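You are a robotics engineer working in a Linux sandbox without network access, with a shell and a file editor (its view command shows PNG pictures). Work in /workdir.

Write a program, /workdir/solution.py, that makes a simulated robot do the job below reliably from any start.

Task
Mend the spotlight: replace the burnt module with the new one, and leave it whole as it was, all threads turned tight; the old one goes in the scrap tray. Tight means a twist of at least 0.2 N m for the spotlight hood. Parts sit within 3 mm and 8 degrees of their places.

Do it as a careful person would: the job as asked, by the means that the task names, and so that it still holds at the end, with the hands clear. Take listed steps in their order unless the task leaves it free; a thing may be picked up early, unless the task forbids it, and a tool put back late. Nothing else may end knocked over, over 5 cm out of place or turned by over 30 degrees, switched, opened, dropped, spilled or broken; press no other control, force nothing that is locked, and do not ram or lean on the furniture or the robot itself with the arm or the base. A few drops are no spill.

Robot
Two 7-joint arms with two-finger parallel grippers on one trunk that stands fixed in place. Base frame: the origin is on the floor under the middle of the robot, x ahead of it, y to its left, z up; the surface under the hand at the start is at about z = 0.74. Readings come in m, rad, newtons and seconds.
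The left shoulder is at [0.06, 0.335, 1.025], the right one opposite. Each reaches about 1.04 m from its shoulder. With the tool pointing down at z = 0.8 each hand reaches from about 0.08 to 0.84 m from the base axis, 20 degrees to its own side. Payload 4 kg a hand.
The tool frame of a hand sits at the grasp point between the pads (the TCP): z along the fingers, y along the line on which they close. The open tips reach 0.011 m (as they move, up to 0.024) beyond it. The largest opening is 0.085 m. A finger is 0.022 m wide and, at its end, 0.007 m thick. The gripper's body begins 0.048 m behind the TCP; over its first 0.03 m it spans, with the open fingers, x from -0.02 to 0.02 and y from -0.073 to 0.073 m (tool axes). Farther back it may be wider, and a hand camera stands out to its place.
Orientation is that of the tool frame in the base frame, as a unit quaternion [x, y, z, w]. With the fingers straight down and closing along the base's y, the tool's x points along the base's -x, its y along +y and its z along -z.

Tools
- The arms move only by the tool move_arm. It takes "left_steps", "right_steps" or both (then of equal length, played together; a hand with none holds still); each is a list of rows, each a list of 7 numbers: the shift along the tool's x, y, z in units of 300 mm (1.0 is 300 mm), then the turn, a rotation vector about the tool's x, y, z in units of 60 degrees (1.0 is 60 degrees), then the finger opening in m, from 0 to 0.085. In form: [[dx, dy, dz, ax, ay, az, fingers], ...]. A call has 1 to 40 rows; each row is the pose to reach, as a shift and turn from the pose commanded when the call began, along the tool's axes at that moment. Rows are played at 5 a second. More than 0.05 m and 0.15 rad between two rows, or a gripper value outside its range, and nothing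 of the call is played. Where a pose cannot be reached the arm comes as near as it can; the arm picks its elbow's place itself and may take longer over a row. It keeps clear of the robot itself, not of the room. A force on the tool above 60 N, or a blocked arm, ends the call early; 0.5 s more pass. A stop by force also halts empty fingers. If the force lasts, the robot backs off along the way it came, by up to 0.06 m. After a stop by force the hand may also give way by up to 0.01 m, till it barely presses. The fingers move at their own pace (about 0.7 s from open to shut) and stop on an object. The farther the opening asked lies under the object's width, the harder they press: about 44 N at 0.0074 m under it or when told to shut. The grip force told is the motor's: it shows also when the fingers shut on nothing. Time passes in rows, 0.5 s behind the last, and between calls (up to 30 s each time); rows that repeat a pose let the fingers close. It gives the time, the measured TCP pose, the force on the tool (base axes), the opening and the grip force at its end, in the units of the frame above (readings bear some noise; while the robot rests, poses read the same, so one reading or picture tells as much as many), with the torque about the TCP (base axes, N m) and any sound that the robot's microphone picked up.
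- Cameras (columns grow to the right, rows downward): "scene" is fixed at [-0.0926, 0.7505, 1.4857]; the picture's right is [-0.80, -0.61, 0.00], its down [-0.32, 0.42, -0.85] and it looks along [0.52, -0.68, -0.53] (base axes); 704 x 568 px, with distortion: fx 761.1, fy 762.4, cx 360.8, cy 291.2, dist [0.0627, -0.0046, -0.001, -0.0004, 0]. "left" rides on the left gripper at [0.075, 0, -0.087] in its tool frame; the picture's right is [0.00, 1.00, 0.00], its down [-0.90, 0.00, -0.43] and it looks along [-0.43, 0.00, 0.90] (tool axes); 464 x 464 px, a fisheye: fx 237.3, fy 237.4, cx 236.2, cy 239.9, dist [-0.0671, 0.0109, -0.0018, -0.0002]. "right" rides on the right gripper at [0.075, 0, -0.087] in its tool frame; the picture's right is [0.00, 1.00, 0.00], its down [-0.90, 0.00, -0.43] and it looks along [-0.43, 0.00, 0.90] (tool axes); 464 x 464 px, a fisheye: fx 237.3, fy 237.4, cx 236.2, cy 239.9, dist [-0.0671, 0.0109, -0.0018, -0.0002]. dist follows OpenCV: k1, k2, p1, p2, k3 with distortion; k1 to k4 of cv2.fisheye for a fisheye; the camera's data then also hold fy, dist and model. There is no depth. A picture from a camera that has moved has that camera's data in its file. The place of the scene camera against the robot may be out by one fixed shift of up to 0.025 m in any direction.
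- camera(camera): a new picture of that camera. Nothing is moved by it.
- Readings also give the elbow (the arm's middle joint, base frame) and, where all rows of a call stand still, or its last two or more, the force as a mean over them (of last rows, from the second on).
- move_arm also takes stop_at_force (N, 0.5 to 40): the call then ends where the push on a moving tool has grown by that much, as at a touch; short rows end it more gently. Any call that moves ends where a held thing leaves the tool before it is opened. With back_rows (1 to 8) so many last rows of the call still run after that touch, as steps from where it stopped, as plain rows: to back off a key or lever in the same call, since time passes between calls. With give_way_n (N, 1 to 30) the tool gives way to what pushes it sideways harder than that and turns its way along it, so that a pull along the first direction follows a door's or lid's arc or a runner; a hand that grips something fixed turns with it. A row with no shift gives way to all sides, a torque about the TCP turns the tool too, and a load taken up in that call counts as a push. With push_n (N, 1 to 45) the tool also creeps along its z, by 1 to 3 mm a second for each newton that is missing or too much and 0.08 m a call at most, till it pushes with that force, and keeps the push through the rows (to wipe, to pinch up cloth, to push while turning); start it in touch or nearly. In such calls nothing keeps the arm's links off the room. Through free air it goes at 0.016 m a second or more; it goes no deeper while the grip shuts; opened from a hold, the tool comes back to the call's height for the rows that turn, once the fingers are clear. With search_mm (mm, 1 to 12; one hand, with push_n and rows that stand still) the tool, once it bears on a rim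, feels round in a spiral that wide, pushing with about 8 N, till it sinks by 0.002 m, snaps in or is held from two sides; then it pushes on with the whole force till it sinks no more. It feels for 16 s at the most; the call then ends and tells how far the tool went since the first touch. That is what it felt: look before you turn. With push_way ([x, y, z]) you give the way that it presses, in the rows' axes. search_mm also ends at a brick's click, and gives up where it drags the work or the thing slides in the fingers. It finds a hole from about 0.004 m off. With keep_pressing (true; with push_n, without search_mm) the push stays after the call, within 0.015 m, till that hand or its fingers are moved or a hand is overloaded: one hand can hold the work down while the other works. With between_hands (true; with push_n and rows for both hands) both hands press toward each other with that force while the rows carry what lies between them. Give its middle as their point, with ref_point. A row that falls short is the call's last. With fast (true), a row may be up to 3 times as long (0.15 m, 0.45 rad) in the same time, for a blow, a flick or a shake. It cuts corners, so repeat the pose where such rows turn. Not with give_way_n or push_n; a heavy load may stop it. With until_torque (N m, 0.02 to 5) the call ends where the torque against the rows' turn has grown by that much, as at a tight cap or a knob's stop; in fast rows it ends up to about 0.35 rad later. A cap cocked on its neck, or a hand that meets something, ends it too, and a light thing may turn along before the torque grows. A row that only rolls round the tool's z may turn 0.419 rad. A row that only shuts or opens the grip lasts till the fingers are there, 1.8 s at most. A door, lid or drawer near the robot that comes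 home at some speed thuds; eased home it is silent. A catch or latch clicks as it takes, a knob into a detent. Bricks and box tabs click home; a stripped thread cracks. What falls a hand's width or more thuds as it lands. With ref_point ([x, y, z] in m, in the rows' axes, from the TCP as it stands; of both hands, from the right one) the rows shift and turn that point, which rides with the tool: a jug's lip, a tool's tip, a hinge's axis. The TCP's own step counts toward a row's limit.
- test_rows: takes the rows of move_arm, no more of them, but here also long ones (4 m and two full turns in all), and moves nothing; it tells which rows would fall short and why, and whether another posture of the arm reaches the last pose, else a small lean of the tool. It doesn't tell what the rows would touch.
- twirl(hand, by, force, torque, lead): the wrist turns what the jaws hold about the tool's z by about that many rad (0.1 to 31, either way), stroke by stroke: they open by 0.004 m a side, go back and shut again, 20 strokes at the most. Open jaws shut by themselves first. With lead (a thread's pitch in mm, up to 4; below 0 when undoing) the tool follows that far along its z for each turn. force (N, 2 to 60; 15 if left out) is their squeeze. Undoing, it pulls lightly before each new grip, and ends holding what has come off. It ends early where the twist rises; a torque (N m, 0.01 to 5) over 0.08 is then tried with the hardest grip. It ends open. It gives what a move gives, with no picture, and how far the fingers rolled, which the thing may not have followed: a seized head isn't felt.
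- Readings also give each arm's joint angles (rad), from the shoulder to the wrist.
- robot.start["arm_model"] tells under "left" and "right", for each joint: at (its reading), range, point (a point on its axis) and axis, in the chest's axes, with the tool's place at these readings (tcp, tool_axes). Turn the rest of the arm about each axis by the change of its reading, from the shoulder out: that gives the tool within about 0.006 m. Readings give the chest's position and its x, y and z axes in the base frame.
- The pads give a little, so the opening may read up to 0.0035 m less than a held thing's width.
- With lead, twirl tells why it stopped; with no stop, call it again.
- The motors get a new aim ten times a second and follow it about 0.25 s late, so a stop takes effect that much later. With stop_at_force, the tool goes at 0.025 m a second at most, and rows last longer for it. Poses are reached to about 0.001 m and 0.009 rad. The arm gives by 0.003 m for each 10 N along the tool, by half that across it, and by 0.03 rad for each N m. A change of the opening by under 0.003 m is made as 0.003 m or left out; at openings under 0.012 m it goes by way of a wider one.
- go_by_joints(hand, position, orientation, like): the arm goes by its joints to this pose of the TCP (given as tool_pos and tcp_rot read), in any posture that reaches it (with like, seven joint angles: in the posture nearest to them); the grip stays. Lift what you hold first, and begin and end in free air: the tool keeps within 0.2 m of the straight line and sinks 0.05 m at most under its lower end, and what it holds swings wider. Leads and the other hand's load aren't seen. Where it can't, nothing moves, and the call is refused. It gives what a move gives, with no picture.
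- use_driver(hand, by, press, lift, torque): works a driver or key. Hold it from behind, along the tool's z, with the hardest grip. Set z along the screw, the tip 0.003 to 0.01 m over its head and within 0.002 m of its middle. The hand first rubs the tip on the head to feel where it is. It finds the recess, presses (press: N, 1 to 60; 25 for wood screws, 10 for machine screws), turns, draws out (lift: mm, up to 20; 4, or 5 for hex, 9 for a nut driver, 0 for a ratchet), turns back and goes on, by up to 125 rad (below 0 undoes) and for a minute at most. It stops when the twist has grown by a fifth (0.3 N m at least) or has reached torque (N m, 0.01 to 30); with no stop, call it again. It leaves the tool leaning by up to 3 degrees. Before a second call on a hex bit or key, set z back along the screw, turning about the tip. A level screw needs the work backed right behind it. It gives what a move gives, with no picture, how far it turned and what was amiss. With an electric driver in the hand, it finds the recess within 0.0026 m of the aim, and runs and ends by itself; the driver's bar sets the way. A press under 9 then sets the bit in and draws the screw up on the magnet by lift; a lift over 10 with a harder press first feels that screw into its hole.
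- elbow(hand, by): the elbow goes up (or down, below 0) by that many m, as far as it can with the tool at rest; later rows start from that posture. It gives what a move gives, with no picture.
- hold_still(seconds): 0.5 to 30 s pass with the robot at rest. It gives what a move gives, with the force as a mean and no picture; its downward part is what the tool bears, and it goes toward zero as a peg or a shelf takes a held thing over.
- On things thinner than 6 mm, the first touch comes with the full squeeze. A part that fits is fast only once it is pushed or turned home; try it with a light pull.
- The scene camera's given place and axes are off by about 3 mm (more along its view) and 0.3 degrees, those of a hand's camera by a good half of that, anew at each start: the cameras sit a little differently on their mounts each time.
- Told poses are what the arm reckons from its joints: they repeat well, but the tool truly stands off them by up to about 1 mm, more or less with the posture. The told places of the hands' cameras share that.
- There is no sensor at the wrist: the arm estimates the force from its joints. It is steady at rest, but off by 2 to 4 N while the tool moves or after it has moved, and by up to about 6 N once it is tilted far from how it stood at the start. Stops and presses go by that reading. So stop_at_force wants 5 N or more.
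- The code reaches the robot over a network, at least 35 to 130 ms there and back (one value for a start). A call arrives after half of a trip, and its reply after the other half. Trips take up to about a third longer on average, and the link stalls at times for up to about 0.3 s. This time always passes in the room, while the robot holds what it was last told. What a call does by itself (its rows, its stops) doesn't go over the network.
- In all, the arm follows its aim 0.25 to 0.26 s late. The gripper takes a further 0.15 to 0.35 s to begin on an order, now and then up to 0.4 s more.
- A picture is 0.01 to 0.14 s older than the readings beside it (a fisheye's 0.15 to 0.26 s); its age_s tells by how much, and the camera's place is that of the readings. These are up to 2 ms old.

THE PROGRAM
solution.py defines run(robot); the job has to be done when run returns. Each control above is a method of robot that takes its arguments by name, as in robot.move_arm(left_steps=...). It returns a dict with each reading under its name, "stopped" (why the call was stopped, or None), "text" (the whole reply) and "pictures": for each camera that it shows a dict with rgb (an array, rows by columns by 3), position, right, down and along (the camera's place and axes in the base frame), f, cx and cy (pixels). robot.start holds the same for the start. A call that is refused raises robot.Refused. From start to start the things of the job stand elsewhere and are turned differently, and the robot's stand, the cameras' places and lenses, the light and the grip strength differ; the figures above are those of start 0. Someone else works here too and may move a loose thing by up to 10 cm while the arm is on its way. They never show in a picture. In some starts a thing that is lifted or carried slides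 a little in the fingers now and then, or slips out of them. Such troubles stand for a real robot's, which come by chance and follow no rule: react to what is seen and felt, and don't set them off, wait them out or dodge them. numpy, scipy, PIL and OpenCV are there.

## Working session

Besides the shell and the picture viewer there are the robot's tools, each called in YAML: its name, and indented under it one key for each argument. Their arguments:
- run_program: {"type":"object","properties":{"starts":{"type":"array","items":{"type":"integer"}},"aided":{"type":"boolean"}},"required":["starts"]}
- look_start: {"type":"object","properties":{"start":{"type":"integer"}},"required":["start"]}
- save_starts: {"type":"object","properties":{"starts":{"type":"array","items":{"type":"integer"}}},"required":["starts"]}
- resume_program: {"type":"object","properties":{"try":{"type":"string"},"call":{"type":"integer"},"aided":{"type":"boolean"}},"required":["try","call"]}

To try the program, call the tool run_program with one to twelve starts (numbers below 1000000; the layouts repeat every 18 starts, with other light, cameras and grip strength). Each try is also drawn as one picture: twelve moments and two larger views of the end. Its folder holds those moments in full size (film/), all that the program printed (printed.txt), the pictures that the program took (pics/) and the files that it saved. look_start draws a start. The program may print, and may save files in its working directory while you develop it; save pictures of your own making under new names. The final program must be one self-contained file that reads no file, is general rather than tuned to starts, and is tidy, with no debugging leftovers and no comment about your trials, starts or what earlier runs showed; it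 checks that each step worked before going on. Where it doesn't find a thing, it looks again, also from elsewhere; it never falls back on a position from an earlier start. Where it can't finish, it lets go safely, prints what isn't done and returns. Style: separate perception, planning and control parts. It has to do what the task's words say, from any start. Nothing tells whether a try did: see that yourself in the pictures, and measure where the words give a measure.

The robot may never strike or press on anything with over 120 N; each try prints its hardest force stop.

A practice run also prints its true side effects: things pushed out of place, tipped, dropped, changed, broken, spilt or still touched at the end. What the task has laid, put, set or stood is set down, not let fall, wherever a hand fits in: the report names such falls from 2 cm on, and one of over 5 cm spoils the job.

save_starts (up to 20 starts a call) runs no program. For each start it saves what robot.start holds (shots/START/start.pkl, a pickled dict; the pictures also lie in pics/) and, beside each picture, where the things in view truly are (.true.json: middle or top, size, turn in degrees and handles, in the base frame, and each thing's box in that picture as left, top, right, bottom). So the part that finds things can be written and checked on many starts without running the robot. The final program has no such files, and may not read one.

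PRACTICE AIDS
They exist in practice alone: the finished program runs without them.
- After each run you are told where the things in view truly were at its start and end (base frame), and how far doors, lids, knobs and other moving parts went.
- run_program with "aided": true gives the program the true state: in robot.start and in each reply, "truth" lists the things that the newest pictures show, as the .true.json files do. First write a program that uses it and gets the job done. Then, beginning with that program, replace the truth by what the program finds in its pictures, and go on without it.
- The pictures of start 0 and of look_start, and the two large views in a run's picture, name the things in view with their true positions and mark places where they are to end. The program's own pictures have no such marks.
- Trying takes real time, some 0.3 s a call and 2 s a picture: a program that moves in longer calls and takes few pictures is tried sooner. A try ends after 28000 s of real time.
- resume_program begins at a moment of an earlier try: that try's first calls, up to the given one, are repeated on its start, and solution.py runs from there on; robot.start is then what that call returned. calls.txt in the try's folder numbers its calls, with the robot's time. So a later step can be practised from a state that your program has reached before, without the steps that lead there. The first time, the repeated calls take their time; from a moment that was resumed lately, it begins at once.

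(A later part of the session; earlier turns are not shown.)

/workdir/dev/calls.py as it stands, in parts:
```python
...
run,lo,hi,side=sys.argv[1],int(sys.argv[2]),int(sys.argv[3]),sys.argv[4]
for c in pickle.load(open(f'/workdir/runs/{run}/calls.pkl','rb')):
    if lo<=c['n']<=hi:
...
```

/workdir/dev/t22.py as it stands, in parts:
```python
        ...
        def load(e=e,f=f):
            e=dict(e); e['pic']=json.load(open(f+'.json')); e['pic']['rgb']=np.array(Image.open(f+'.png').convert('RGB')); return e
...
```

```bash
cd /workdir && cat dev/src/b_perception.py | head -420
```

```text
# ======================================================================================================
# Perception
# ======================================================================================================

TABLE_HUE = np.array([-0.67, -0.29])    # log(red / green) and log(blue / green) of the table top
WORKSPACE = np.array([0.57, 0.0, TABLE]), 0.58    # middle and half width of the square that is searched
FOUND = 0.55    # least match, from 0 to 1, at which a thing counts as seen


def ramp(value, zero, one):
    return np.clip((value - zero) / (one - zero), 0, 1)


def circle(radius, height, angles):
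    return np.stack([radius * np.cos(angles), radius * np.sin(angles), np.full(len(angles), height)], axis=-1)


def lattice(*ranges):
    return np.stack(np.meshgrid(*ranges, indexing="ij"), axis=-1).reshape(-1, len(ranges))


def around(half, step):
    count = round(half / step)
    return np.arange(-count, count + 1) * step


def balance(image):
    """For each pixel: log(red / green) and log(blue / green) without the colour cast that the table top shows, the
    brightness against the table top, and how far it is overexposed, from 0 to 1."""
    hue = np.log(image[..., [0, 2]] / image[..., [1]])
    table = (hue[..., 0] < -0.3) & (hue[..., 1] < -0.08) & (image[..., 1] > 50)
    cast, level = np.zeros(2), 145.0
    if table.mean() > 0.02:
        cast = np.clip(0.9 * (np.median(hue[table], axis=0) - TABLE_HUE), -0.1, 0.1)
        level = np.median(image[..., 1][table])
    cut_off = ramp(image, 250, 258)
    colours = image / np.exp([cast[0], 0, cast[1]]).astype(np.float32)
    colours += cut_off * (colours.max(axis=2, keepdims=True) - colours)
    red, green, blue = np.log(colours).transpose(2, 0, 1)
    return red - green, blue - green, image.max(axis=2) / np.float32(level), cut_off[..., 1]


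class View:
    """A fisheye picture, its camera, and how well each pixel matches each of the colours on the bench."""

    def __init__(self, picture, tool_frame, camera_offset):
        self.tool_frame = tool_frame
        self.told_position = np.array(picture["position"])
        self.correct(camera_offset)
        self.axes = np.array([picture["right"], picture["down"], picture["along"]])
        self.focal = np.array([picture["f"], picture["fy"]])
        self.centre = np.array([picture["cx"], picture["cy"]])
        self.distortion = picture["dist"]

        image = cv2.GaussianBlur(picture["rgb"].astype(np.float32), (0, 0), 0.8) + 6
        red, blue, light, glare = balance(image)
        bluish = ramp((blue - red) * (1 + glare), 0.07, 0.14)
        self.layers = {
            "table": ramp(red, -0.25, -0.42) * ramp(light, 0.15, 0.28),
            "plain": ramp(np.abs(red + 0.04), 0.26, 0.14) * ramp(blue, -0.22, -0.12) * ramp(light, 0.22, 0.36),
            "yellow": ramp(blue, -0.08, -0.25) * ramp(red, -0.15, -0.03) * ramp(red, 0.4, 0.25),
            "brown": ramp(red, 0.04, 0.12) * ramp(red, 0.65, 0.45) * ramp(blue, -0.04, -0.12),
            "red": ramp(red, 0.4, 0.6),
            "tinted": bluish * ramp(blue + 0.02 * glare, -0.04, 0.01) * ramp(light, 0.8, 1.1),
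            "glass": bluish * ramp(blue, -0.16, -0.08) * ramp(light, 0.5, 0.7),
            "light": np.log(image[..., 2] + 20),
            "edges": np.dstack([np.sqrt(image.mean(axis=2)) / 10, red * ramp(light, 0.1, 0.4),
                                blue * ramp(light, 0.1, 0.4) / 2]),
        }
        layers = self.layers
        washed_out = layers["plain"] * glare * ramp(light, 1.7, 1.55)    # in a bright picture the lens is white
        layers["lens"] = np.maximum(layers["tinted"], washed_out)
        layers["glass"] = np.maximum(layers["glass"], washed_out)
        layers["ground"] = np.maximum(layers["table"], layers["red"])
        layers["dark"] = ramp(light, 0.7, 0.55) * (1 - np.maximum(layers["ground"], layers["brown"]))
        layers["pale"] = layers["plain"] * (1 - np.maximum(layers["dark"], layers["tinted"]))

    def correct(self, camera_offset):
        self.position = self.told_position + self.tool_frame @ camera_offset

    def project(self, points):
        local = (points - self.position) @ self.axes.T
        radius = np.hypot(local[..., 0], local[..., 1]) + 1e-12
        angle = np.arctan2(radius, local[..., 2])
        bent = angle * np.polyval([*self.distortion[::-1], 1], angle ** 2)
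        return local[..., :2] * (bent / radius)[..., None] * self.focal + self.centre

    def sample(self, layer, points):
        """Values of a layer at an array of rows by columns of points.  "not" before its name inverts it."""
        if layer.startswith("not "):
            return 1 - self.sample(layer[4:], points)
        pixels = self.project(points).astype(np.float32)
        return cv2.remap(self.layers[layer].astype(np.float32), pixels, None, cv2.INTER_LINEAR)

    def contrast(self, outside, inside):
        """How much of an edge there is between pairs of points, from 0 to 1."""
        return np.tanh(np.linalg.norm(self.sample("edges", outside) - self.sample("edges", inside), axis=-1) / 0.3)


class Plan:
    """A square grid on the bench, onto which pictures are laid out as seen from above."""

    def __init__(self, middle, half, step):
        self.step = step
        steps = around(half, step)
        self.points = (lattice(steps, steps, [0.0]) + at(middle, 0.0)).reshape(len(steps), len(steps), 3)

    def layer(self, view, name, z):
        return view.sample(name, self.points + z * UP)

    def ring_mean(self, values, inner, outer):
        steps = around(outer + self.step, self.step)
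        distance = np.hypot(steps[:, None], steps[None])
        kernel = ramp(distance, outer + self.step / 2, outer - self.step / 2)
        if inner:
            kernel *= ramp(distance, inner - self.step / 2, inner + self.step / 2)
        return cv2.filter2D(values, -1, (kernel / kernel.sum()).astype(np.float32))

    def peak(self, values, margin=0.0):
        """The place and the value of the greatest of the values that lies no nearer than `margin` to the edge."""
        inner = (slice(round(margin / self.step), len(values) - round(margin / self.step)),) * 2
        index = np.unravel_index(np.argmax(values[inner]), values[inner].shape)
        return self.points[inner][index], float(values[inner][index])


# What a part looks like from above: rings of (colour, height over its foot, radii, share that is enough).
LOOKS = {
    BODY: [("plain", 0.068, 0, 0.021, 0.9), ("not plain", 0.068, 0.032, 0.038, 0.4)],
    OLD: [("brown", 0.011, 0.010, 0.019, 0.85), ("not brown", 0.011, 0.024, 0.029, 0.9)],
    NEW: [("yellow", 0.014, 0, 0.0055, 0.9), ("plain", 0.011, 0.011, 0.019, 0.85),
          ("not brown", 0.011, 0.011, 0.019, 0.9)],
    OPTICS: [("lens", 0.031, 0, 0.019, 0.8), ("not lens", 0.031, 0.026, 0.031, 0.9),
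             ("not yellow", 0.031, 0, 0.008, 0.9), ("not ground", 0.031, 0.0195, 0.0225, 0.9)],
    LENS: [("lens", 0.013, 0, 0.019, 0.8), ("not lens", 0.013, 0.026, 0.031, 0.9),
           ("not yellow", 0.013, 0, 0.008, 0.9)],
    REFLECTOR: [("dark", 0.022, 0.0205, 0.023, 0.8), ("not dark", 0.022, 0.026, 0.031, 0.4)],
    HOOD: [("plain", 0.055, 0.0215, 0.0275, 1.0), ("not plain", 0.055, 0.010, 0.018, 0.7)],
}
# The hood with the lens in it, part of which may mirror the lights.
SHUT_LOOKS = [("plain", 0.055, 0.0215, 0.0275, 1.0), ("plain", 0.055, 0.0245, 0.0275, 0.9),
              ("not tinted", 0.055, 0.0215, 0.0275, 0.8), ("not lens", 0.055, 0.031, 0.036, 0.65),
              ("lens", 0.048, 0, 0.014, 0.65)]

# The circular edges of a part: (radius, height over its foot, half of the arc that shows on the camera's side).
WHOLE, HALF, NEAR = np.pi, 1.6, 1.0
MODULE_RIMS = [(0.0208, 0.011, WHOLE), (0.0068, 0.014, WHOLE), (0.0208, 0.0, NEAR)]
RIMS = {
    BODY: [(0.029, 0.060, HALF)],
    OLD: MODULE_RIMS,
    NEW: MODULE_RIMS,
    OPTICS: [(0.0235, 0.031, WHOLE)],
    LENS: [(0.0235, 0.013, WHOLE)],
    REFLECTOR: [(0.0235, 0.022, WHOLE), (0.0207, 0.022, WHOLE), (0.0235, 0.0, NEAR)],
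    HOOD: [(0.029, 0.055, WHOLE), (0.020, 0.055, WHOLE)],
}

# The colour of a part from any side, and the length of its wall.  The optics are known by the height of their lens.
OUTLINES = {OLD: ("brown", 0.011), NEW: ("pale", 0.011), OPTICS: ("glass", 0.009), LENS: ("glass", 0.009),
            REFLECTOR: ("dark", 0.022), HOOD: ("pale", 0.055)}


def spot(views, looks, middle, half, hidden=0.0):
    """The place of a foot near `middle` that best matches the looks, and how well it does, from 0 to 1.
    `hidden`, from 0 to 1, is how far a match in the best view alone is enough.  Grazing views do not count."""
    plan = Plan(middle, half + 0.045, 0.002 if half > 0.05 else 0.001)
    scores = []
    for view in views:
        sight = view.position - plan.points - (middle[2] + looks[0][1]) * UP
        score = ramp(sight[..., 2] / np.linalg.norm(sight, axis=2), 0.3, 0.42)
        for colour, height, inner, outer, enough in looks:
            share = plan.ring_mean(plan.layer(view, colour, middle[2] + height), inner, outer)
            score = score * (0.9 * np.minimum(1, share / enough) + 0.1 * share)
        scores.append(score)
    place, score = plan.peak(hidden * np.max(scores, axis=0) + (1 - hidden) * np.mean(scores, axis=0), 0.045)
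    return at(place, middle[2]), score


def rim_strength(view, part, feet, blur):
    """How much of an edge lies on the rims of a part, for each of several places of its foot."""
    facing = bearing(view.position - feet.mean(axis=0))
    outside, inside = (np.vstack([circle(radius + side * blur, height, facing + around(arc, 0.015 / np.sqrt(radius)))
                                  for radius, height, arc in RIMS[part]]) for side in (1, -1))
    return view.contrast(feet[:, None] + outside, feet[:, None] + inside).mean(axis=1)


def fit_rims(views, part, foot, sideways=0.004, upwards=0.0):
    """Refine the place of a part's foot by its rims."""
    towards_cameras = np.mean([view.position for view in views], axis=0) - foot - RIMS[part][0][1] * UP
    directions = np.array([[1, 0, 0], [0, 1, 0], towards_cameras / towards_cameras[2]])
    for step, blur in ((0.0008, 0.001), (0.0003, 0.0007), (0.0001, 0.0006)):
        feet = foot + lattice(around(sideways, step), around(sideways, step), around(upwards, 2 * step)) @ directions
        foot = feet[np.argmax(sum(rim_strength(view, part, feet, blur) for view in views))]
        sideways, upwards = 1.2 * step, 3 * step * (upwards > 0)
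    return foot


def find_loose(views, part, middle, half, least=FOUND):
    """The foot of a part that stands on the table or in the tray near `middle`, or None."""
    looks = LOOKS[part] + [("ground", 0.0, part.radius + 0.008, part.radius + 0.016, 0.35)]
    foot, score = spot(views, looks, middle, half, hidden=0.7)
    return foot if score > least else None


def find_in_lamp(views, part, axis, half, least=FOUND):
    """The foot of a part that is on top of the lamp near `axis`, or None.  The lens alone lies on the module."""
    seat = at(axis, NEW.top if part is LENS else part.seat)
    foot, score = spot(views, SHUT_LOOKS if part is HOOD else LOOKS[part], seat, half)
    return foot if score > least else None


def find_moved_lamp(views, top, axis):
    """The axis of the lamp, which may have been moved from `axis`, or None.  It is known by the colours of its top
    part, and told from other things of those colours by that part's rims."""
    best = 0.0, None
    for view, shift in product(views, lattice(around(0.12, 0.06), around(0.12, 0.06), [0.0])):
        foot = find_in_lamp([view], top, axis + shift, 0.03, least=0.8)
        if foot is not None:
            foot = fit_rims([view], top, foot, 0.005, 0.005)
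            strengths = [rim_strength(other, top, foot[None], 0.001)[0] for other in views]
            if max(strengths) > 0.3 and sum(strengths) > best[0]:
                best = sum(strengths), at(foot, TABLE)
    return best[1]


def find_top(views, axis):
    """The uppermost part of the lamp at `axis` and the place of its foot, or None."""
    for part in (HOOD, OPTICS, REFLECTOR, OLD, NEW, LENS, BODY):
        foot = find_in_lamp(views, part, axis, 0.012, least=0.8 if part is LENS else 0.7)
        if foot is not None:
            below, above = {BODY: (0.0, 0.0), OPTICS: (0.02, 0.012), LENS: (0.004, 0.006)}.get(part, (0.004, 0.012))
            foot = fit_rims(views, part, foot + (above - below) / 2 * UP, 0.003, (above + below) / 2)
            if part is OPTICS and foot[2] < part.seat - 0.008:    # there is no reflector under the lens
                return LENS, foot + (OPTICS.height - LENS.height) * UP
            return part, foot
    return None


def find_slide(view, part, foot):
    """Where the foot of a held part is that may have slid down in the fingers."""
    feet = foot - np.arange(-0.002, 0.02, 0.0002)[:, None] * UP
    return feet[np.argmax(rim_strength(view, part, feet, 0.0006))]


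def outline_match(view, part, centres, axes):
    """How well the outline of a part shows, from 0 to 1, for each of several middles and axes."""
    def normalised(vectors):
        return vectors / np.linalg.norm(vectors, axis=-1, keepdims=True)

    colour, length = OUTLINES[part]
    sight = normalised(centres - view.position)
    across = normalised(np.cross(sight, axes) + 1e-9)
    along = np.cross(across, sight)
    radial = np.cross(across, axes) * np.sign(np.sum(sight * axes, axis=1))[:, None]
    angles = np.r_[rad(np.arange(7.5, 360, 15)), 0, 0, 0, np.pi, np.pi, np.pi][:, None]
    ends = np.r_[np.sign(np.sin(angles[:-6, 0])), -0.6, 0, 0.6, -0.6, 0, 0.6][:, None]
    points = (centres[:, None] + ends * length / 2 * axes[:, None]
              + part.radius * (np.cos(angles) * across[:, None] + np.sin(angles) * radial[:, None]))
    facing = np.abs(np.sum(sight * axes, axis=1))[:, None, None] + 0.1
    outwards = 0.0016 * normalised(facing * np.cos(angles) * across[:, None] + np.sin(angles) * along[:, None])
    edge = view.contrast(points + outwards, points - outwards).mean(axis=1)
    filling = view.sample(colour, centres[:, None] + 0.85 * (points - centres[:, None])).mean(axis=1)
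    return edge * np.minimum(1, filling / 0.5)


def fit_outline(views, part, places, tilt):
    """How well a part at about this tilt matches the views at the best of some places, and how it lies there."""
    def best(options):
        centres = options[:, :3]
        axes = Rotation.from_rotvec(options[:, 3:] @ np.eye(2, 3)).apply(UP)
        scores = np.mean([outline_match(view, part, centres, axes) for view in views], axis=0)
        index = np.argmax(scores)
        return options[index], float(scores[index]), Fallen(part, centres[index], axes[index])

    rise = 0.0265 if part is OPTICS else part.radius * np.sin(tilt) + part.height / 2 * np.cos(tilt)
    option = best(np.array([[*(place + rise * UP), *(tilt * unit(angle)[:2])] for place in places
                            for angle in rad(np.arange(0, 360, 15) if tilt else [0])]))[0]
    for step in (0.002, 0.002, 0.002, 0.001, 0.0005):
        shifts, turns = around(step, step), around(40 * step, 40 * step) if tilt else [0.0]
        option, score, fallen = best(option + lattice(shifts, shifts, shifts, turns, turns))
    return score - 0.05 * np.sin(2 * tilt) ** 2 - 0.01 * (tilt > 0), fallen


def is_upright(views, fallen):
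    """Whether a part that lies flat shows its top.  The lens has a darker ring round the boss on its underside, and
    the reflector is black there."""
    part = fallen.part
    if part is OPTICS:
        return True
    if part is LENS:
        rings = fallen.centre + np.array([circle(radius, 0.0045, around(3, 0.1)) for radius in (0.0155, 0.0205)])
        return np.median([np.subtract(*view.sample("light", rings)) for view in views]) < 0.11
    looks = [("not dark", 0.016, 0.0, 0.016, 1.0)] if part is REFLECTOR else LOOKS[part]
    return spot(views, looks, fallen.centre - part.height / 2 * UP, 0.003)[1] > 0.7


def identify(views, parts, ground, half, may_lean):
    """Which of the parts lies near a place on the ground and how, or None."""
    places = ground + lattice(around(half, 0.003), around(half, 0.003), [0.0])
    tilts = rad([0, 30, 60, 90] if may_lean else [0, 90])
    fits = [fit_outline(views, part, places, tilt) for part, tilt in product(parts, tilts)
            if part is not OPTICS or not tilt]
    score, fallen = max(fits, key=lambda fit: fit[0])
    if score < 0.6:
        return None
    if abs(fallen.axis[2]) > np.cos(rad(12)):
        return replace(fallen, axis=UP if is_upright(views, fallen) else -UP)
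    return fallen


def find_strays(views, posts):
    """Places on the table at which something besides the known posts hides the ground in all views."""
    plan = Plan(*WORKSPACE, 0.003)
    hidden = [np.maximum(plan.layer(view, "not ground", TABLE + 0.012), plan.layer(view, "glass", TABLE + 0.012))
              for view in views]
    ground = ndimage.binary_opening(np.min(hidden, axis=0) < 0.3, iterations=4)
    near_ground = ndimage.distance_transform_edt(~ground) * plan.step < 0.04
    free = ndimage.distance_transform_edt(np.pad(near_ground, 1))[1:-1, 1:-1] * plan.step > 0.055
    for x, y, top, radius in posts:
        free &= np.linalg.norm(plan.points - [x, y, 0], axis=2) > radius + 0.004 + 0.08 * (top - TABLE)
    share = np.min([plan.ring_mean(layer * free, 0, 0.024) for layer in hidden], axis=0)
    share = ndimage.gaussian_filter(share, 1)
    peaks = (share == ndimage.maximum_filter(share, 11)) & (share > 0.14)
    return [at(place, TABLE) for place in plan.points[peaks][np.argsort(-share[peaks])]]


def find_holes(view, foot):
    """Direction of the line through the two holes of a module."""
    angles = np.arange(360) * rad(1)
    points = np.array([foot + circle(PIN_OFFSET + shift, 0.011, angles) for shift in (-0.001, 0, 0.001)])
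    light = view.sample("light", points).mean(axis=0)
    depth = ndimage.grey_closing(light, size=45, mode="wrap") - light
    folded = ndimage.gaussian_filter1d(np.sqrt(depth.reshape(2, -1) + 0.01).sum(axis=0), 3, mode="wrap")
    near = np.argmax(folded) + np.arange(-12, 13)
    weights = np.maximum(folded[near % 180] - (folded.max() + np.median(folded)) / 2, 1e-9)
    return float(rad(near @ weights / weights.sum()))


def find_heading(views, axis):
    """The direction from the lamp's axis to its driver box, or None."""
    def top(headings, across, along):
        local = lattice(across, along) + [BOX_OFFSET, 0]
        turned = (local[:, 0] + 1j * local[:, 1]) * np.exp(1j * headings[:, None])
        return at(axis, BOX_TOP) + np.stack([turned.real, turned.imag, np.zeros(turned.shape)], axis=-1)

    def edges(view, headings):
        along, across, both = around(0.045, 0.005), around(0.012, 0.004), np.array([-1, 1])
        sides = [np.hstack([top(headings, both * (BOX_WIDTH / 2 + gap), along),
                            top(headings, across, both * (BOX_LENGTH / 2 + gap))]) for gap in (0.001, -0.001)]
        return view.contrast(*sides).mean(axis=1)

    headings = rad(np.arange(-180, 180, 1.0))
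    points = top(headings, around(0.015, 0.005), around(0.047, 0.005))
    shows = np.mean([(view.sample("plain", points) - 2 * view.sample("table", points)).mean(axis=1)
                     for view in views], axis=0)
    headings = headings[np.argmax(shows)] + rad(around(10, 0.25))
    strength = np.mean([edges(view, headings) for view in views], axis=0)
    return float(headings[np.argmax(strength)]) if shows.max() > 0.3 else None


def find_lamp(views):
    """The shut lamp, anywhere on the table, or None."""
    looks = SHUT_LOOKS + [("table", TABLE - HOOD.seat, 0.036, 0.044, 0.35), ("not table", -0.03, 0, 0.025, 0.8)]
    foot, score = spot(views, looks, at(WORKSPACE[0], HOOD.seat), WORKSPACE[1], hidden=0.7)
    heading = find_heading(views[:2], foot) if score > FOUND else None
    return None if heading is None else Lamp(at(foot, TABLE), heading)


def find_lamp_under(views, top, foot):
    """The lamp whose top part is seen at a place, or None.  Unless the hood is down, the body shows its axis."""
    axis = at(foot, TABLE)
    if top is not HOOD or foot[2] > HOOD.seat + HOOD.play:
        axis = fit_rims(views, BODY, axis, 0.008)
    heading = find_heading(views, axis)
    return None if heading is None else Lamp(axis, heading)


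def find_tray(views, middle, half):
    """The tray near `middle`, or None.  What a hand hides of it counts neither for nor against a place."""
    plan = Plan(middle, half + 0.09, 0.003)
    evidence = np.mean([plan.layer(view, "red", TRAY_RIM) - plan.layer(view, "table", TRAY_RIM) for view in views],
                       axis=0)
    steps = around(0.09, plan.step)
    best = -np.inf, None
    for angle in rad(np.arange(0, 180, 3)):
        along = lattice(steps, steps, [0.0]) @ np.array([unit(angle), unit(angle + np.pi / 2)]).T
        kernel = ramp(np.max(np.abs(along) - np.array(TRAY_SIZE) / 2, axis=1), 0.0015, -0.0015).reshape(len(steps), -1)
        place, score = plan.peak(cv2.filter2D(evidence, -1, (kernel / kernel.sum()).astype(np.float32)), 0.09)
        if score > best[0]:
            best = score, Tray(at(place, TABLE), float(angle))
    return best[1] if best[0] > 0.3 else None


def map_table(views, posts):
    """Points of bare table, and points on the outline of what stands on it besides the known posts."""
    plan = Plan(*WORKSPACE, 0.005)
    bare = np.any([plan.layer(view, "table", TABLE) > 0.5 for view in views], axis=0)
    known, taken = np.zeros_like(bare), np.zeros_like(bare)
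    for view in views:
        hidden = np.zeros(bare.shape, np.uint8)
        for x, y, top, radius in posts:
            scale = (view.position[2] - TABLE) / (view.position[2] - top)
            ends = np.array([[x, y], view.position[:2] + scale * ([x, y] - view.position[:2])])
            first, last = np.round((ends - plan.points[0, 0, :2]) / plan.step).astype(int)[:, ::-1].tolist()
            cv2.line(hidden, first, last, 1, int(2 * (scale * radius + 0.014) / plan.step))
        known |= hidden > 0
        taken |= (plan.layer(view, "plain", TABLE) > 0.5) & (hidden == 0)
    taken = ndimage.binary_closing(ndimage.binary_opening(taken & ~bare, np.ones((3, 3))), np.ones((5, 5)))
    outline = taken & ~ndimage.binary_erosion(taken)
    inside = ndimage.distance_transform_edt(ndimage.binary_closing(bare | known & ~taken)) * plan.step > 0.04
    return plan.points[::3, ::3][inside[::3, ::3]] + TABLE * UP, plan.points[outline][::2, :2]


def calibrate(views, axis):
    """From views of the shut hood at several wrist rolls: how far the camera stands off its told place, in
    tool axes, and how far the views disagree."""
    feet = [fit_rims([view], HOOD, at(axis, HOOD.seat), 0.012, 0.011) for view in views]
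    z = np.median([foot[2] for foot in feet])
    seen = np.array([fit_rims([view], HOOD, at(foot, z), 0.005) for view, foot in zip(views, feet)])
    terms = np.vstack([np.hstack([np.eye(3)[:, :2], -view.tool_frame]) for view in views])
```

```bash
cd /workdir && cat dev/src/b_perception.py | tail -n +421; cat dev/src/x_dev.py; cat dev/build.sh
```

```text
    measured = (seen - HOOD.seat * UP).ravel()
    solution = np.linalg.lstsq(terms, measured, rcond=None)[0]
    return solution[2:], float(np.abs(terms @ solution - measured).max())


import pickle, traceback, functools, sys
np.set_printoptions(suppress=True, precision=4, linewidth=200)
class Dev:
    known={}; seen={}; log=[]; calls=[]; n=0; link=None; out=None; depth=0; job=None
NAME={HOOD:'spotlight hood',OPTICS:'reflector',REFLECTOR:'reflector',LENS:'spotlight lens',OLD:'burnt module',NEW:'module'}
def say(*a):
    print('%4.0f #%-3d'%(Dev.link.readings['time'] if Dev.link else 0,Dev.n),'  '*Dev.depth,*a,file=Dev.out,flush=True)
def tfoot(part):
    T=Dev.known
    try:
        if part is BODY: b=T['spotlight body']; return at(np.array(b['centre'])-0.0335*unit(rad(b['yaw']+90)),TABLE)
        if part is OPTICS: t=T['spotlight lens']; return at(t['centre'],t['foot_top_z'][1]-0.031)
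        t=T[NAME[part]]; return at(t['centre'],t['foot_top_z'][0])
    except KeyError: return np.full(3,np.nan)
def err(foot,part): return np.round(1000*(foot-tfoot(part)),1)
_call=Link.call
def call(s,control,**kw):
    Dev.link=s
    try: rep=_call(s,control,**kw)
    except Trouble as t: say('REFUSED',t); raise
    Dev.n+=1
    Dev.seen={t['name']:t for t in rep.get('truth',[]) if 'centre' in t}; Dev.known.update(Dev.seen)
    read={k:v for k,v in s.readings.items() if k not in('pictures','truth','text','arm_model')}
    ex=[l for l in rep['text'].split('\n') if not l.startswith(('left','right','chest','time','taken','stopped: stopped in row','stopped in row'))]
    if ex: say('!!',ex)
    if rep['stopped'] and 'as much as was asked' not in rep['stopped']: say('STOP',rep['stopped'])
    tag='/'.join(f.name for f in traceback.extract_stack() if f.name not in('call','wrapped','look','run','_run','<module>','attempt') and f.filename==traceback.extract_stack()[-1].filename)
    Dev.calls.append(dict(n=Dev.n,control=control,read=read,truth=Dev.seen,stopped=rep['stopped'],tag=tag))
    if control=='camera' and kw['camera']!='scene':
        arm=s.arms[LEFT if kw['camera']=='left' else RIGHT]
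        Dev.log.append(dict(n=Dev.n,tag=tag,cam=kw['camera'],read=read,truth=Dev.seen,known=dict(Dev.known),off=arm.camera_offset))
    return rep
Link.call=call
def short(x):
    return x.name if isinstance(x,(Part,Side)) else x.side.name if isinstance(x,Arm) else '%s y%.0f l%.0f'%(np.round(x.position,3),np.degrees(x.yaw),np.degrees(x.lean)) if isinstance(x,Pose) else '' if isinstance(x,(Bench,list)) else (x.part.name,x.centre,x.axis) if isinstance(x,Fallen) else x
def trace(cls,name,after=None,enter=True):
    f=getattr(cls,name)
    def wrapped(s,*a,**k):
        if enter: say(name,*map(short,a))
        Dev.depth+=1
        try: r=f(s,*a,**k)
        except Trouble as t: say('TROUBLE in',name,t); raise
        finally: Dev.depth-=1
        if after: say(' ->',name,*after(s,r,*a))
        return r
    setattr(cls,name,wrapped)
def a_inspect(s,r,*a):
    b=s.bench; top=b.stack[-1]; T=Dev.known
    return top.name,r,'dz %.1f'%(1000*(b.places[top][2]-top.seat)),'err',err(b.places[top],top),'off axis',np.round(1000*(b.places[top]-b.lamp.axis)[:2],1),'axis',b.lamp.axis[:2],'hd %.1f'%np.degrees(b.lamp.heading),T.get('spotlight body',{}).get('yaw',np.nan)+90
def a_part(s,r,*a):
    t=Dev.known.get(NAME[s.part],{}); x=()
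    if s.part is NEW: x=('holes err %.1f'%np.degrees(wrap(find_holes(r,s.foot)-rad(t.get('yaw',np.nan)),np.pi)),)
    return (s.part.name,'foot',s.foot,'err',err(s.foot,s.part),'in hand',np.round(1000*s.part_offset,1),'tilt',t.get('tilt'),*x)
for n in 'stand_up tip find_loose_parts make_ready turn_lamp hold_lamp release_lamp take_out unscrew put_in pick_up carry set_down shift seat screw_on scrap let_go'.split(): trace(Job,n)
trace(Job,'find_things',lambda s,r:(s.worker.side.name,np.degrees([s.bench.lamp.heading,s.working_heading]),err(s.bench.lamp.axis,BODY),err(s.bench.places[NEW],NEW)))
trace(Job,'inspect',a_inspect,False)
trace(Job,'calibrate_camera',lambda s,r,*a:(s.worker.calibrated,1000*s.worker.camera_offset),False)
trace(Job,'sight',lambda s,r,arm,part:(part.name,'moved %.1f'%(1000*r[1]),s.bench.places[part],'err',err(s.bench.places[part],part)),False)
trace(Job,'tighten',lambda s,r:(r,*twl(s.worker,'tighten')))
def twl(arm,tag):
    out=[]
    for c in Dev.calls[::-1]:
        if tag not in c['tag']: break
        T=c['truth']; out.append('%.2f(%.0f)'%(c['read'][arm.side.name+'_wrist_torque'][2],(T.get('spotlight hood',{}).get('yaw',np.nan)-T.get('spotlight body',{}).get('yaw',np.nan))%360))
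    return out[::-1]
trace(Arm,'press_and_turn_on',lambda s,r,*a:(r,*twl(s,'turn_lamp'),s.position,s.reading('wrist_force')))
trace(Arm,'look_at_part',a_part,False)
trace(Job,'slide_lamp')
trace(Job,'lean_over_lamp',lambda s,r:('err',err(s.bench.lamp.axis,BODY)),False)
_track=Job.track
def track(s,views):
    b=s.bench; P=dict(b.places); ax=b.lamp.axis; _track(s,views)
    if ax is not b.lamp.axis: say('TRACK lamp',ax,b.lamp.axis,'err',err(b.lamp.axis,BODY))
    for p in b.loose:
        if P[p] is not b.places[p]: say('TRACK',p.name,P[p],b.places[p],'err',err(b.places[p],p))
Job.track=track
def a_ex(s,r,place,parts,*a):
    if r is None: return (place,None,[p.name[:4] for p in parts])
    t=Dev.seen.get(NAME[r.part],{}); return (r.part.name,r.centre,'tilt %.0f'%np.degrees(r.tilt),'true',t.get('centre'),t.get('tilt'))
trace(Job,'examine',a_ex,False)
_run=run
def run(robot):
    Dev.out=open('dev.txt','w')
    try: _run(robot)
    except Exception: traceback.print_exc(file=Dev.out); print('CRASH',traceback.format_exc()[-400:])
    finally:
        say('end',[(n,t['centre'],t['yaw'],t['tilt']) for n,t in Dev.known.items()])
        pickle.dump(Dev.log,open('log.pkl','wb')); pickle.dump(Dev.calls,open('calls.pkl','wb'))
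#!/bin/bash
cd /workdir/dev/src; cat a_common.py b_perception.py c_planning.py d_control.py e_job.py "$@" > ../../solution.py; python3 -m py_compile ../../solution.py && wc -l ../../solution.py
```

View /workdir/runs/037_start101/film.png

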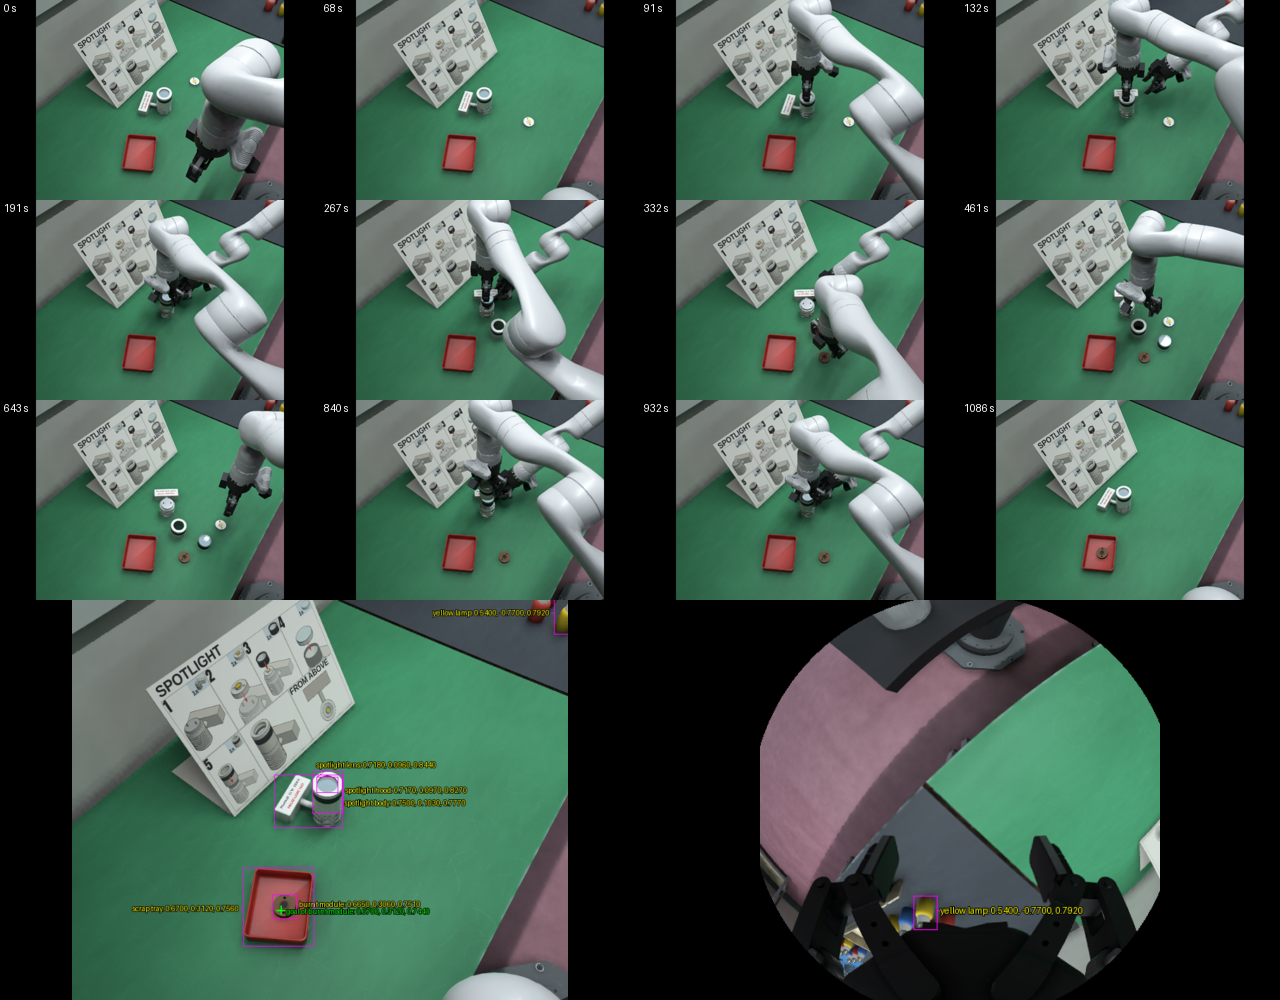

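```bash
cd /workdir && ls dev/keep; ls runs/036_start29 runs/036_start10; cat > dev/t41.py <<'E'
import pickle,sys,glob
import numpy as np
import matplotlib; matplotlib.use('Agg')
import matplotlib.pyplot as plt
runs=sys.argv[2:]
fig,ax=plt.subplots(len(runs),3,figsize=(18,2.6*len(runs)),squeeze=False)
for k,r in enumerate(runs):
    C=pickle.load(open(r+'/calls.pkl','rb'))
    n=[c['n'] for c in C]
    for j,s in enumerate(('left','right')):
        ax[k,0].plot(n,[c['read'][s+'_elbow'][2] for c in C],label=s)
        key=[x for x in C[0]['read'] if x.startswith(s+'_joint')][0]
        J=np.array([c['read'][key] for c in C])
        for q in range(7): ax[k,1+j].plot(n,J[:,q],label=str(q+1))
        ax[k,1+j].set_title(s); ax[k,1+j].grid()
    ax[k,0].set_title(r); ax[k,0].grid()
ax[0,1].legend(ncol=7,fontsize=7)
plt.tight_layout(); plt.savefig(sys.argv[1],dpi=85)
E
python3 dev/t41.py /tmp/el.png runs/036_start29 runs/036_start10 runs/036_start17 runs/036_start28 runs/036_start79; grep -n "TROUBLE\|STOP\|!!" runs/036_start29/dev.txt | head -20
```

```text
017_start4
018_start14
018_start3
018_start5
018_start8
019_start1
019_start3
019_start8
023_start32
028_start42
028_start47
028_start51
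028_start63
028_start92
030_start47
031_start63
031_start92
032_start79
032_start82
036_start29
036_start63
runs/036_start10:
calls.pkl
calls.txt
dev.txt
film
film.png
log.pkl
pics
printed.txt
solution.py

runs/036_start29:
calls.pkl
calls.txt
dev.txt
film
film.png
log.pkl
pics
printed.txt
solution.py
20: 223 #92       !! ['stops so far: 1']
21: 223 #92       STOP stopped in row 7 (left hand): the arm was blocked; the commanded pose is now the measured one
22: 223 #92       TROUBLE in carry the left arm was stopped in row 7 (left hand): the arm was blocked; the commanded pose is now the measured one
23: 223 #92     TROUBLE in take_out the left arm was stopped in row 7 (left hand): the arm was blocked; the commanded pose is now the measured one
26: 226 #94       !! ['stops so far: 2']
27: 226 #94       STOP stopped in row 8 (left hand): the arm was blocked; the commanded pose is now the measured one
28: 226 #94       TROUBLE in carry the left arm was stopped in row 8 (left hand): the arm was blocked; the commanded pose is now the measured one
29: 228 #95     !! ['stops so far: 2']
30: 230 #96     !! ['stops so far: 2']
31: 231 #97     !! ['stops so far: 2']
32: 237 #98     !! ['stops so far: 2']
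33: 239 #99     !! ['stops so far: 2']
34: 241 #100    !! ['stops so far: 2']
35: 246 #101    !! ['stops so far: 2']
37: 248 #102      !! ['stops so far: 2']
38: 249 #103      !! ['stops so far: 2']
39: 250 #104      !! ['stops so far: 2']
40: 256 #105      !! ['stops so far: 2']
41: 256 #106      !! ['stops so far: 2']
42: 260 #107    !! ['stops so far: 2']Traceback (most recent call last):
  File "/workdir/dev/t41.py", line 3, in <module>
    import matplotlib; matplotlib.use('Agg')
    ^^^^^^^^^^^^^^^^^
ModuleNotFoundError: No module named 'matplotlib'
```

```bash
cd /workdir && cat > dev/t41.py <<'E'
import pickle,sys,glob
import numpy as np
from PIL import Image,ImageDraw
runs=sys.argv[2:]
w,h=520,200
W=Image.new('RGB',(3*w,h*len(runs)),'white'); D=ImageDraw.Draw(W)
cols=['blue','orange','green','red','purple','brown','magenta']
def plot(i,k,Y,lo,hi,title,ticks):
    x0,y0=i*w+30,k*h+12
    for t in ticks:
        y=y0+(hi-t)/(hi-lo)*(h-20); D.line([x0,y,x0+w-35,y],fill=(220,220,220)); D.text((i*w+2,y-5),str(t),fill='black')
    for q in range(Y.shape[1]):
        D.line([(x0+n/len(Y)*(w-35),y0+(hi-Y[n,q])/(hi-lo)*(h-20)) for n in range(len(Y))],fill=cols[q])
    D.text((x0,k*h),title+' n=%d'%len(Y),fill='black')
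for k,r in enumerate(runs):
    C=pickle.load(open(r+'/calls.pkl','rb'))
    plot(0,k,np.array([[c['read'][s+'_elbow'][2] for s in('left','right')] for c in C]),0.8,1.5,r+' elbow z',[0.8,1.0,1.2,1.4])
    for j,s in enumerate(('left','right')):
        key=[x for x in C[0]['read'] if x.startswith(s+'_joint')][0]
        plot(1+j,k,np.array([c['read'][key] for c in C]),-3.3,3.3,s,[-3,-2,-1,0,1,2,3])
W.save(sys.argv[1])
E
python3 dev/t41.py /tmp/el.png runs/036_start29 runs/036_start10 runs/036_start17 runs/036_start28 runs/036_start79
```

```text
(no output)
```

View /tmp/el.png

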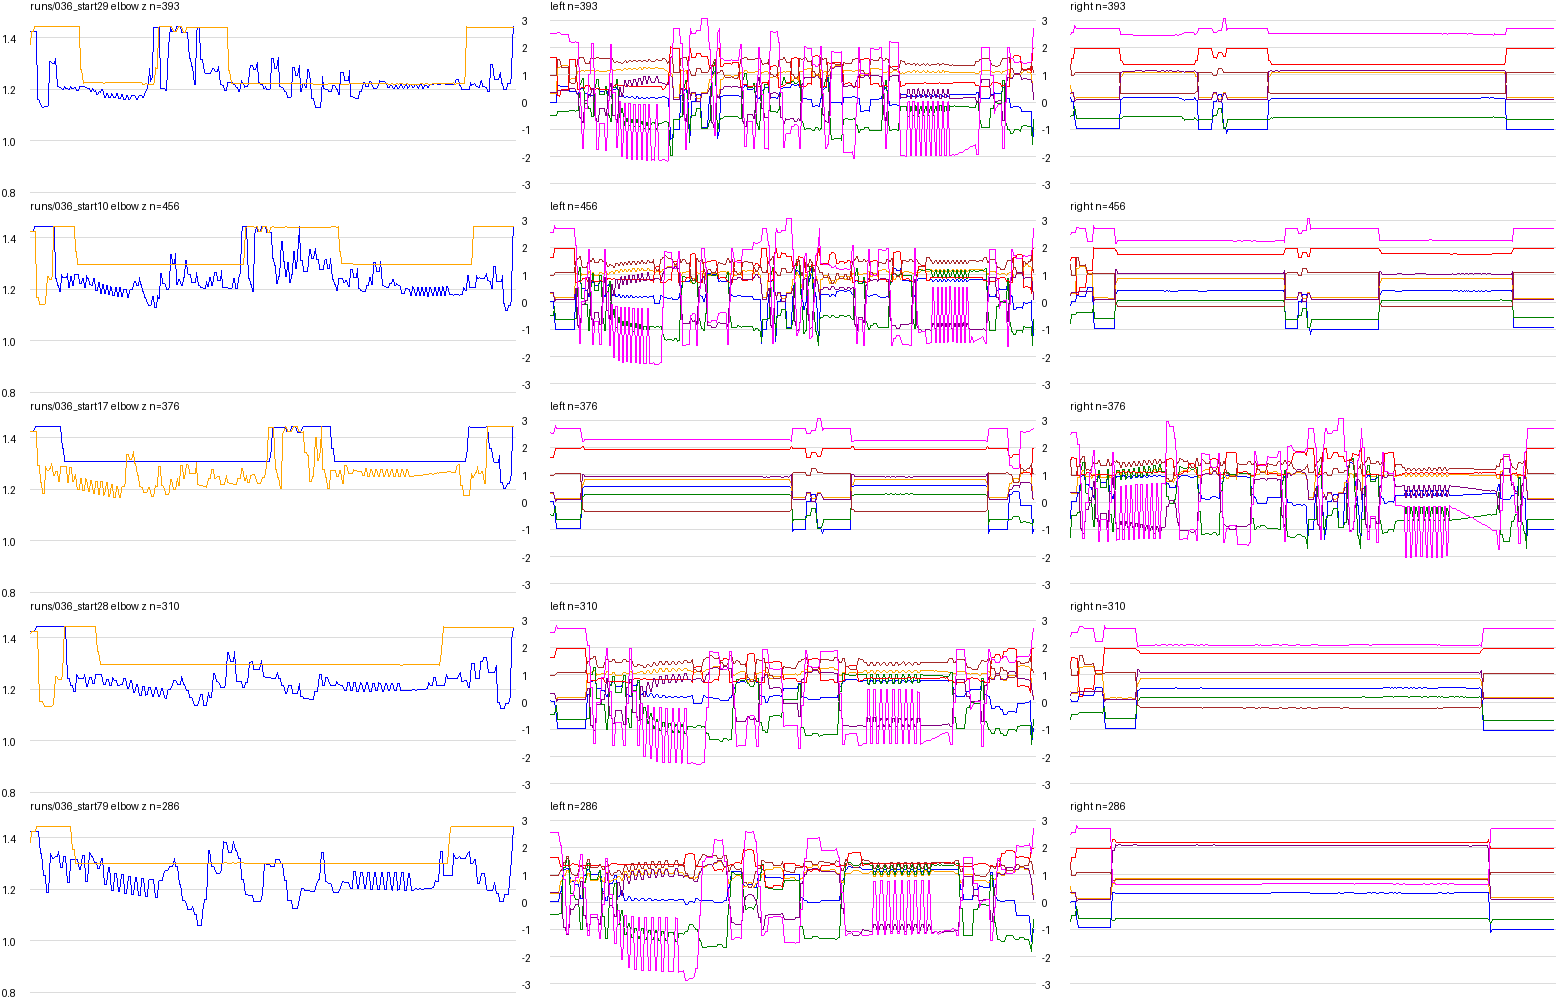

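```bash
cd /workdir && dev/build.sh x_dev.py
```

```text
1873 ../../solution.py
```

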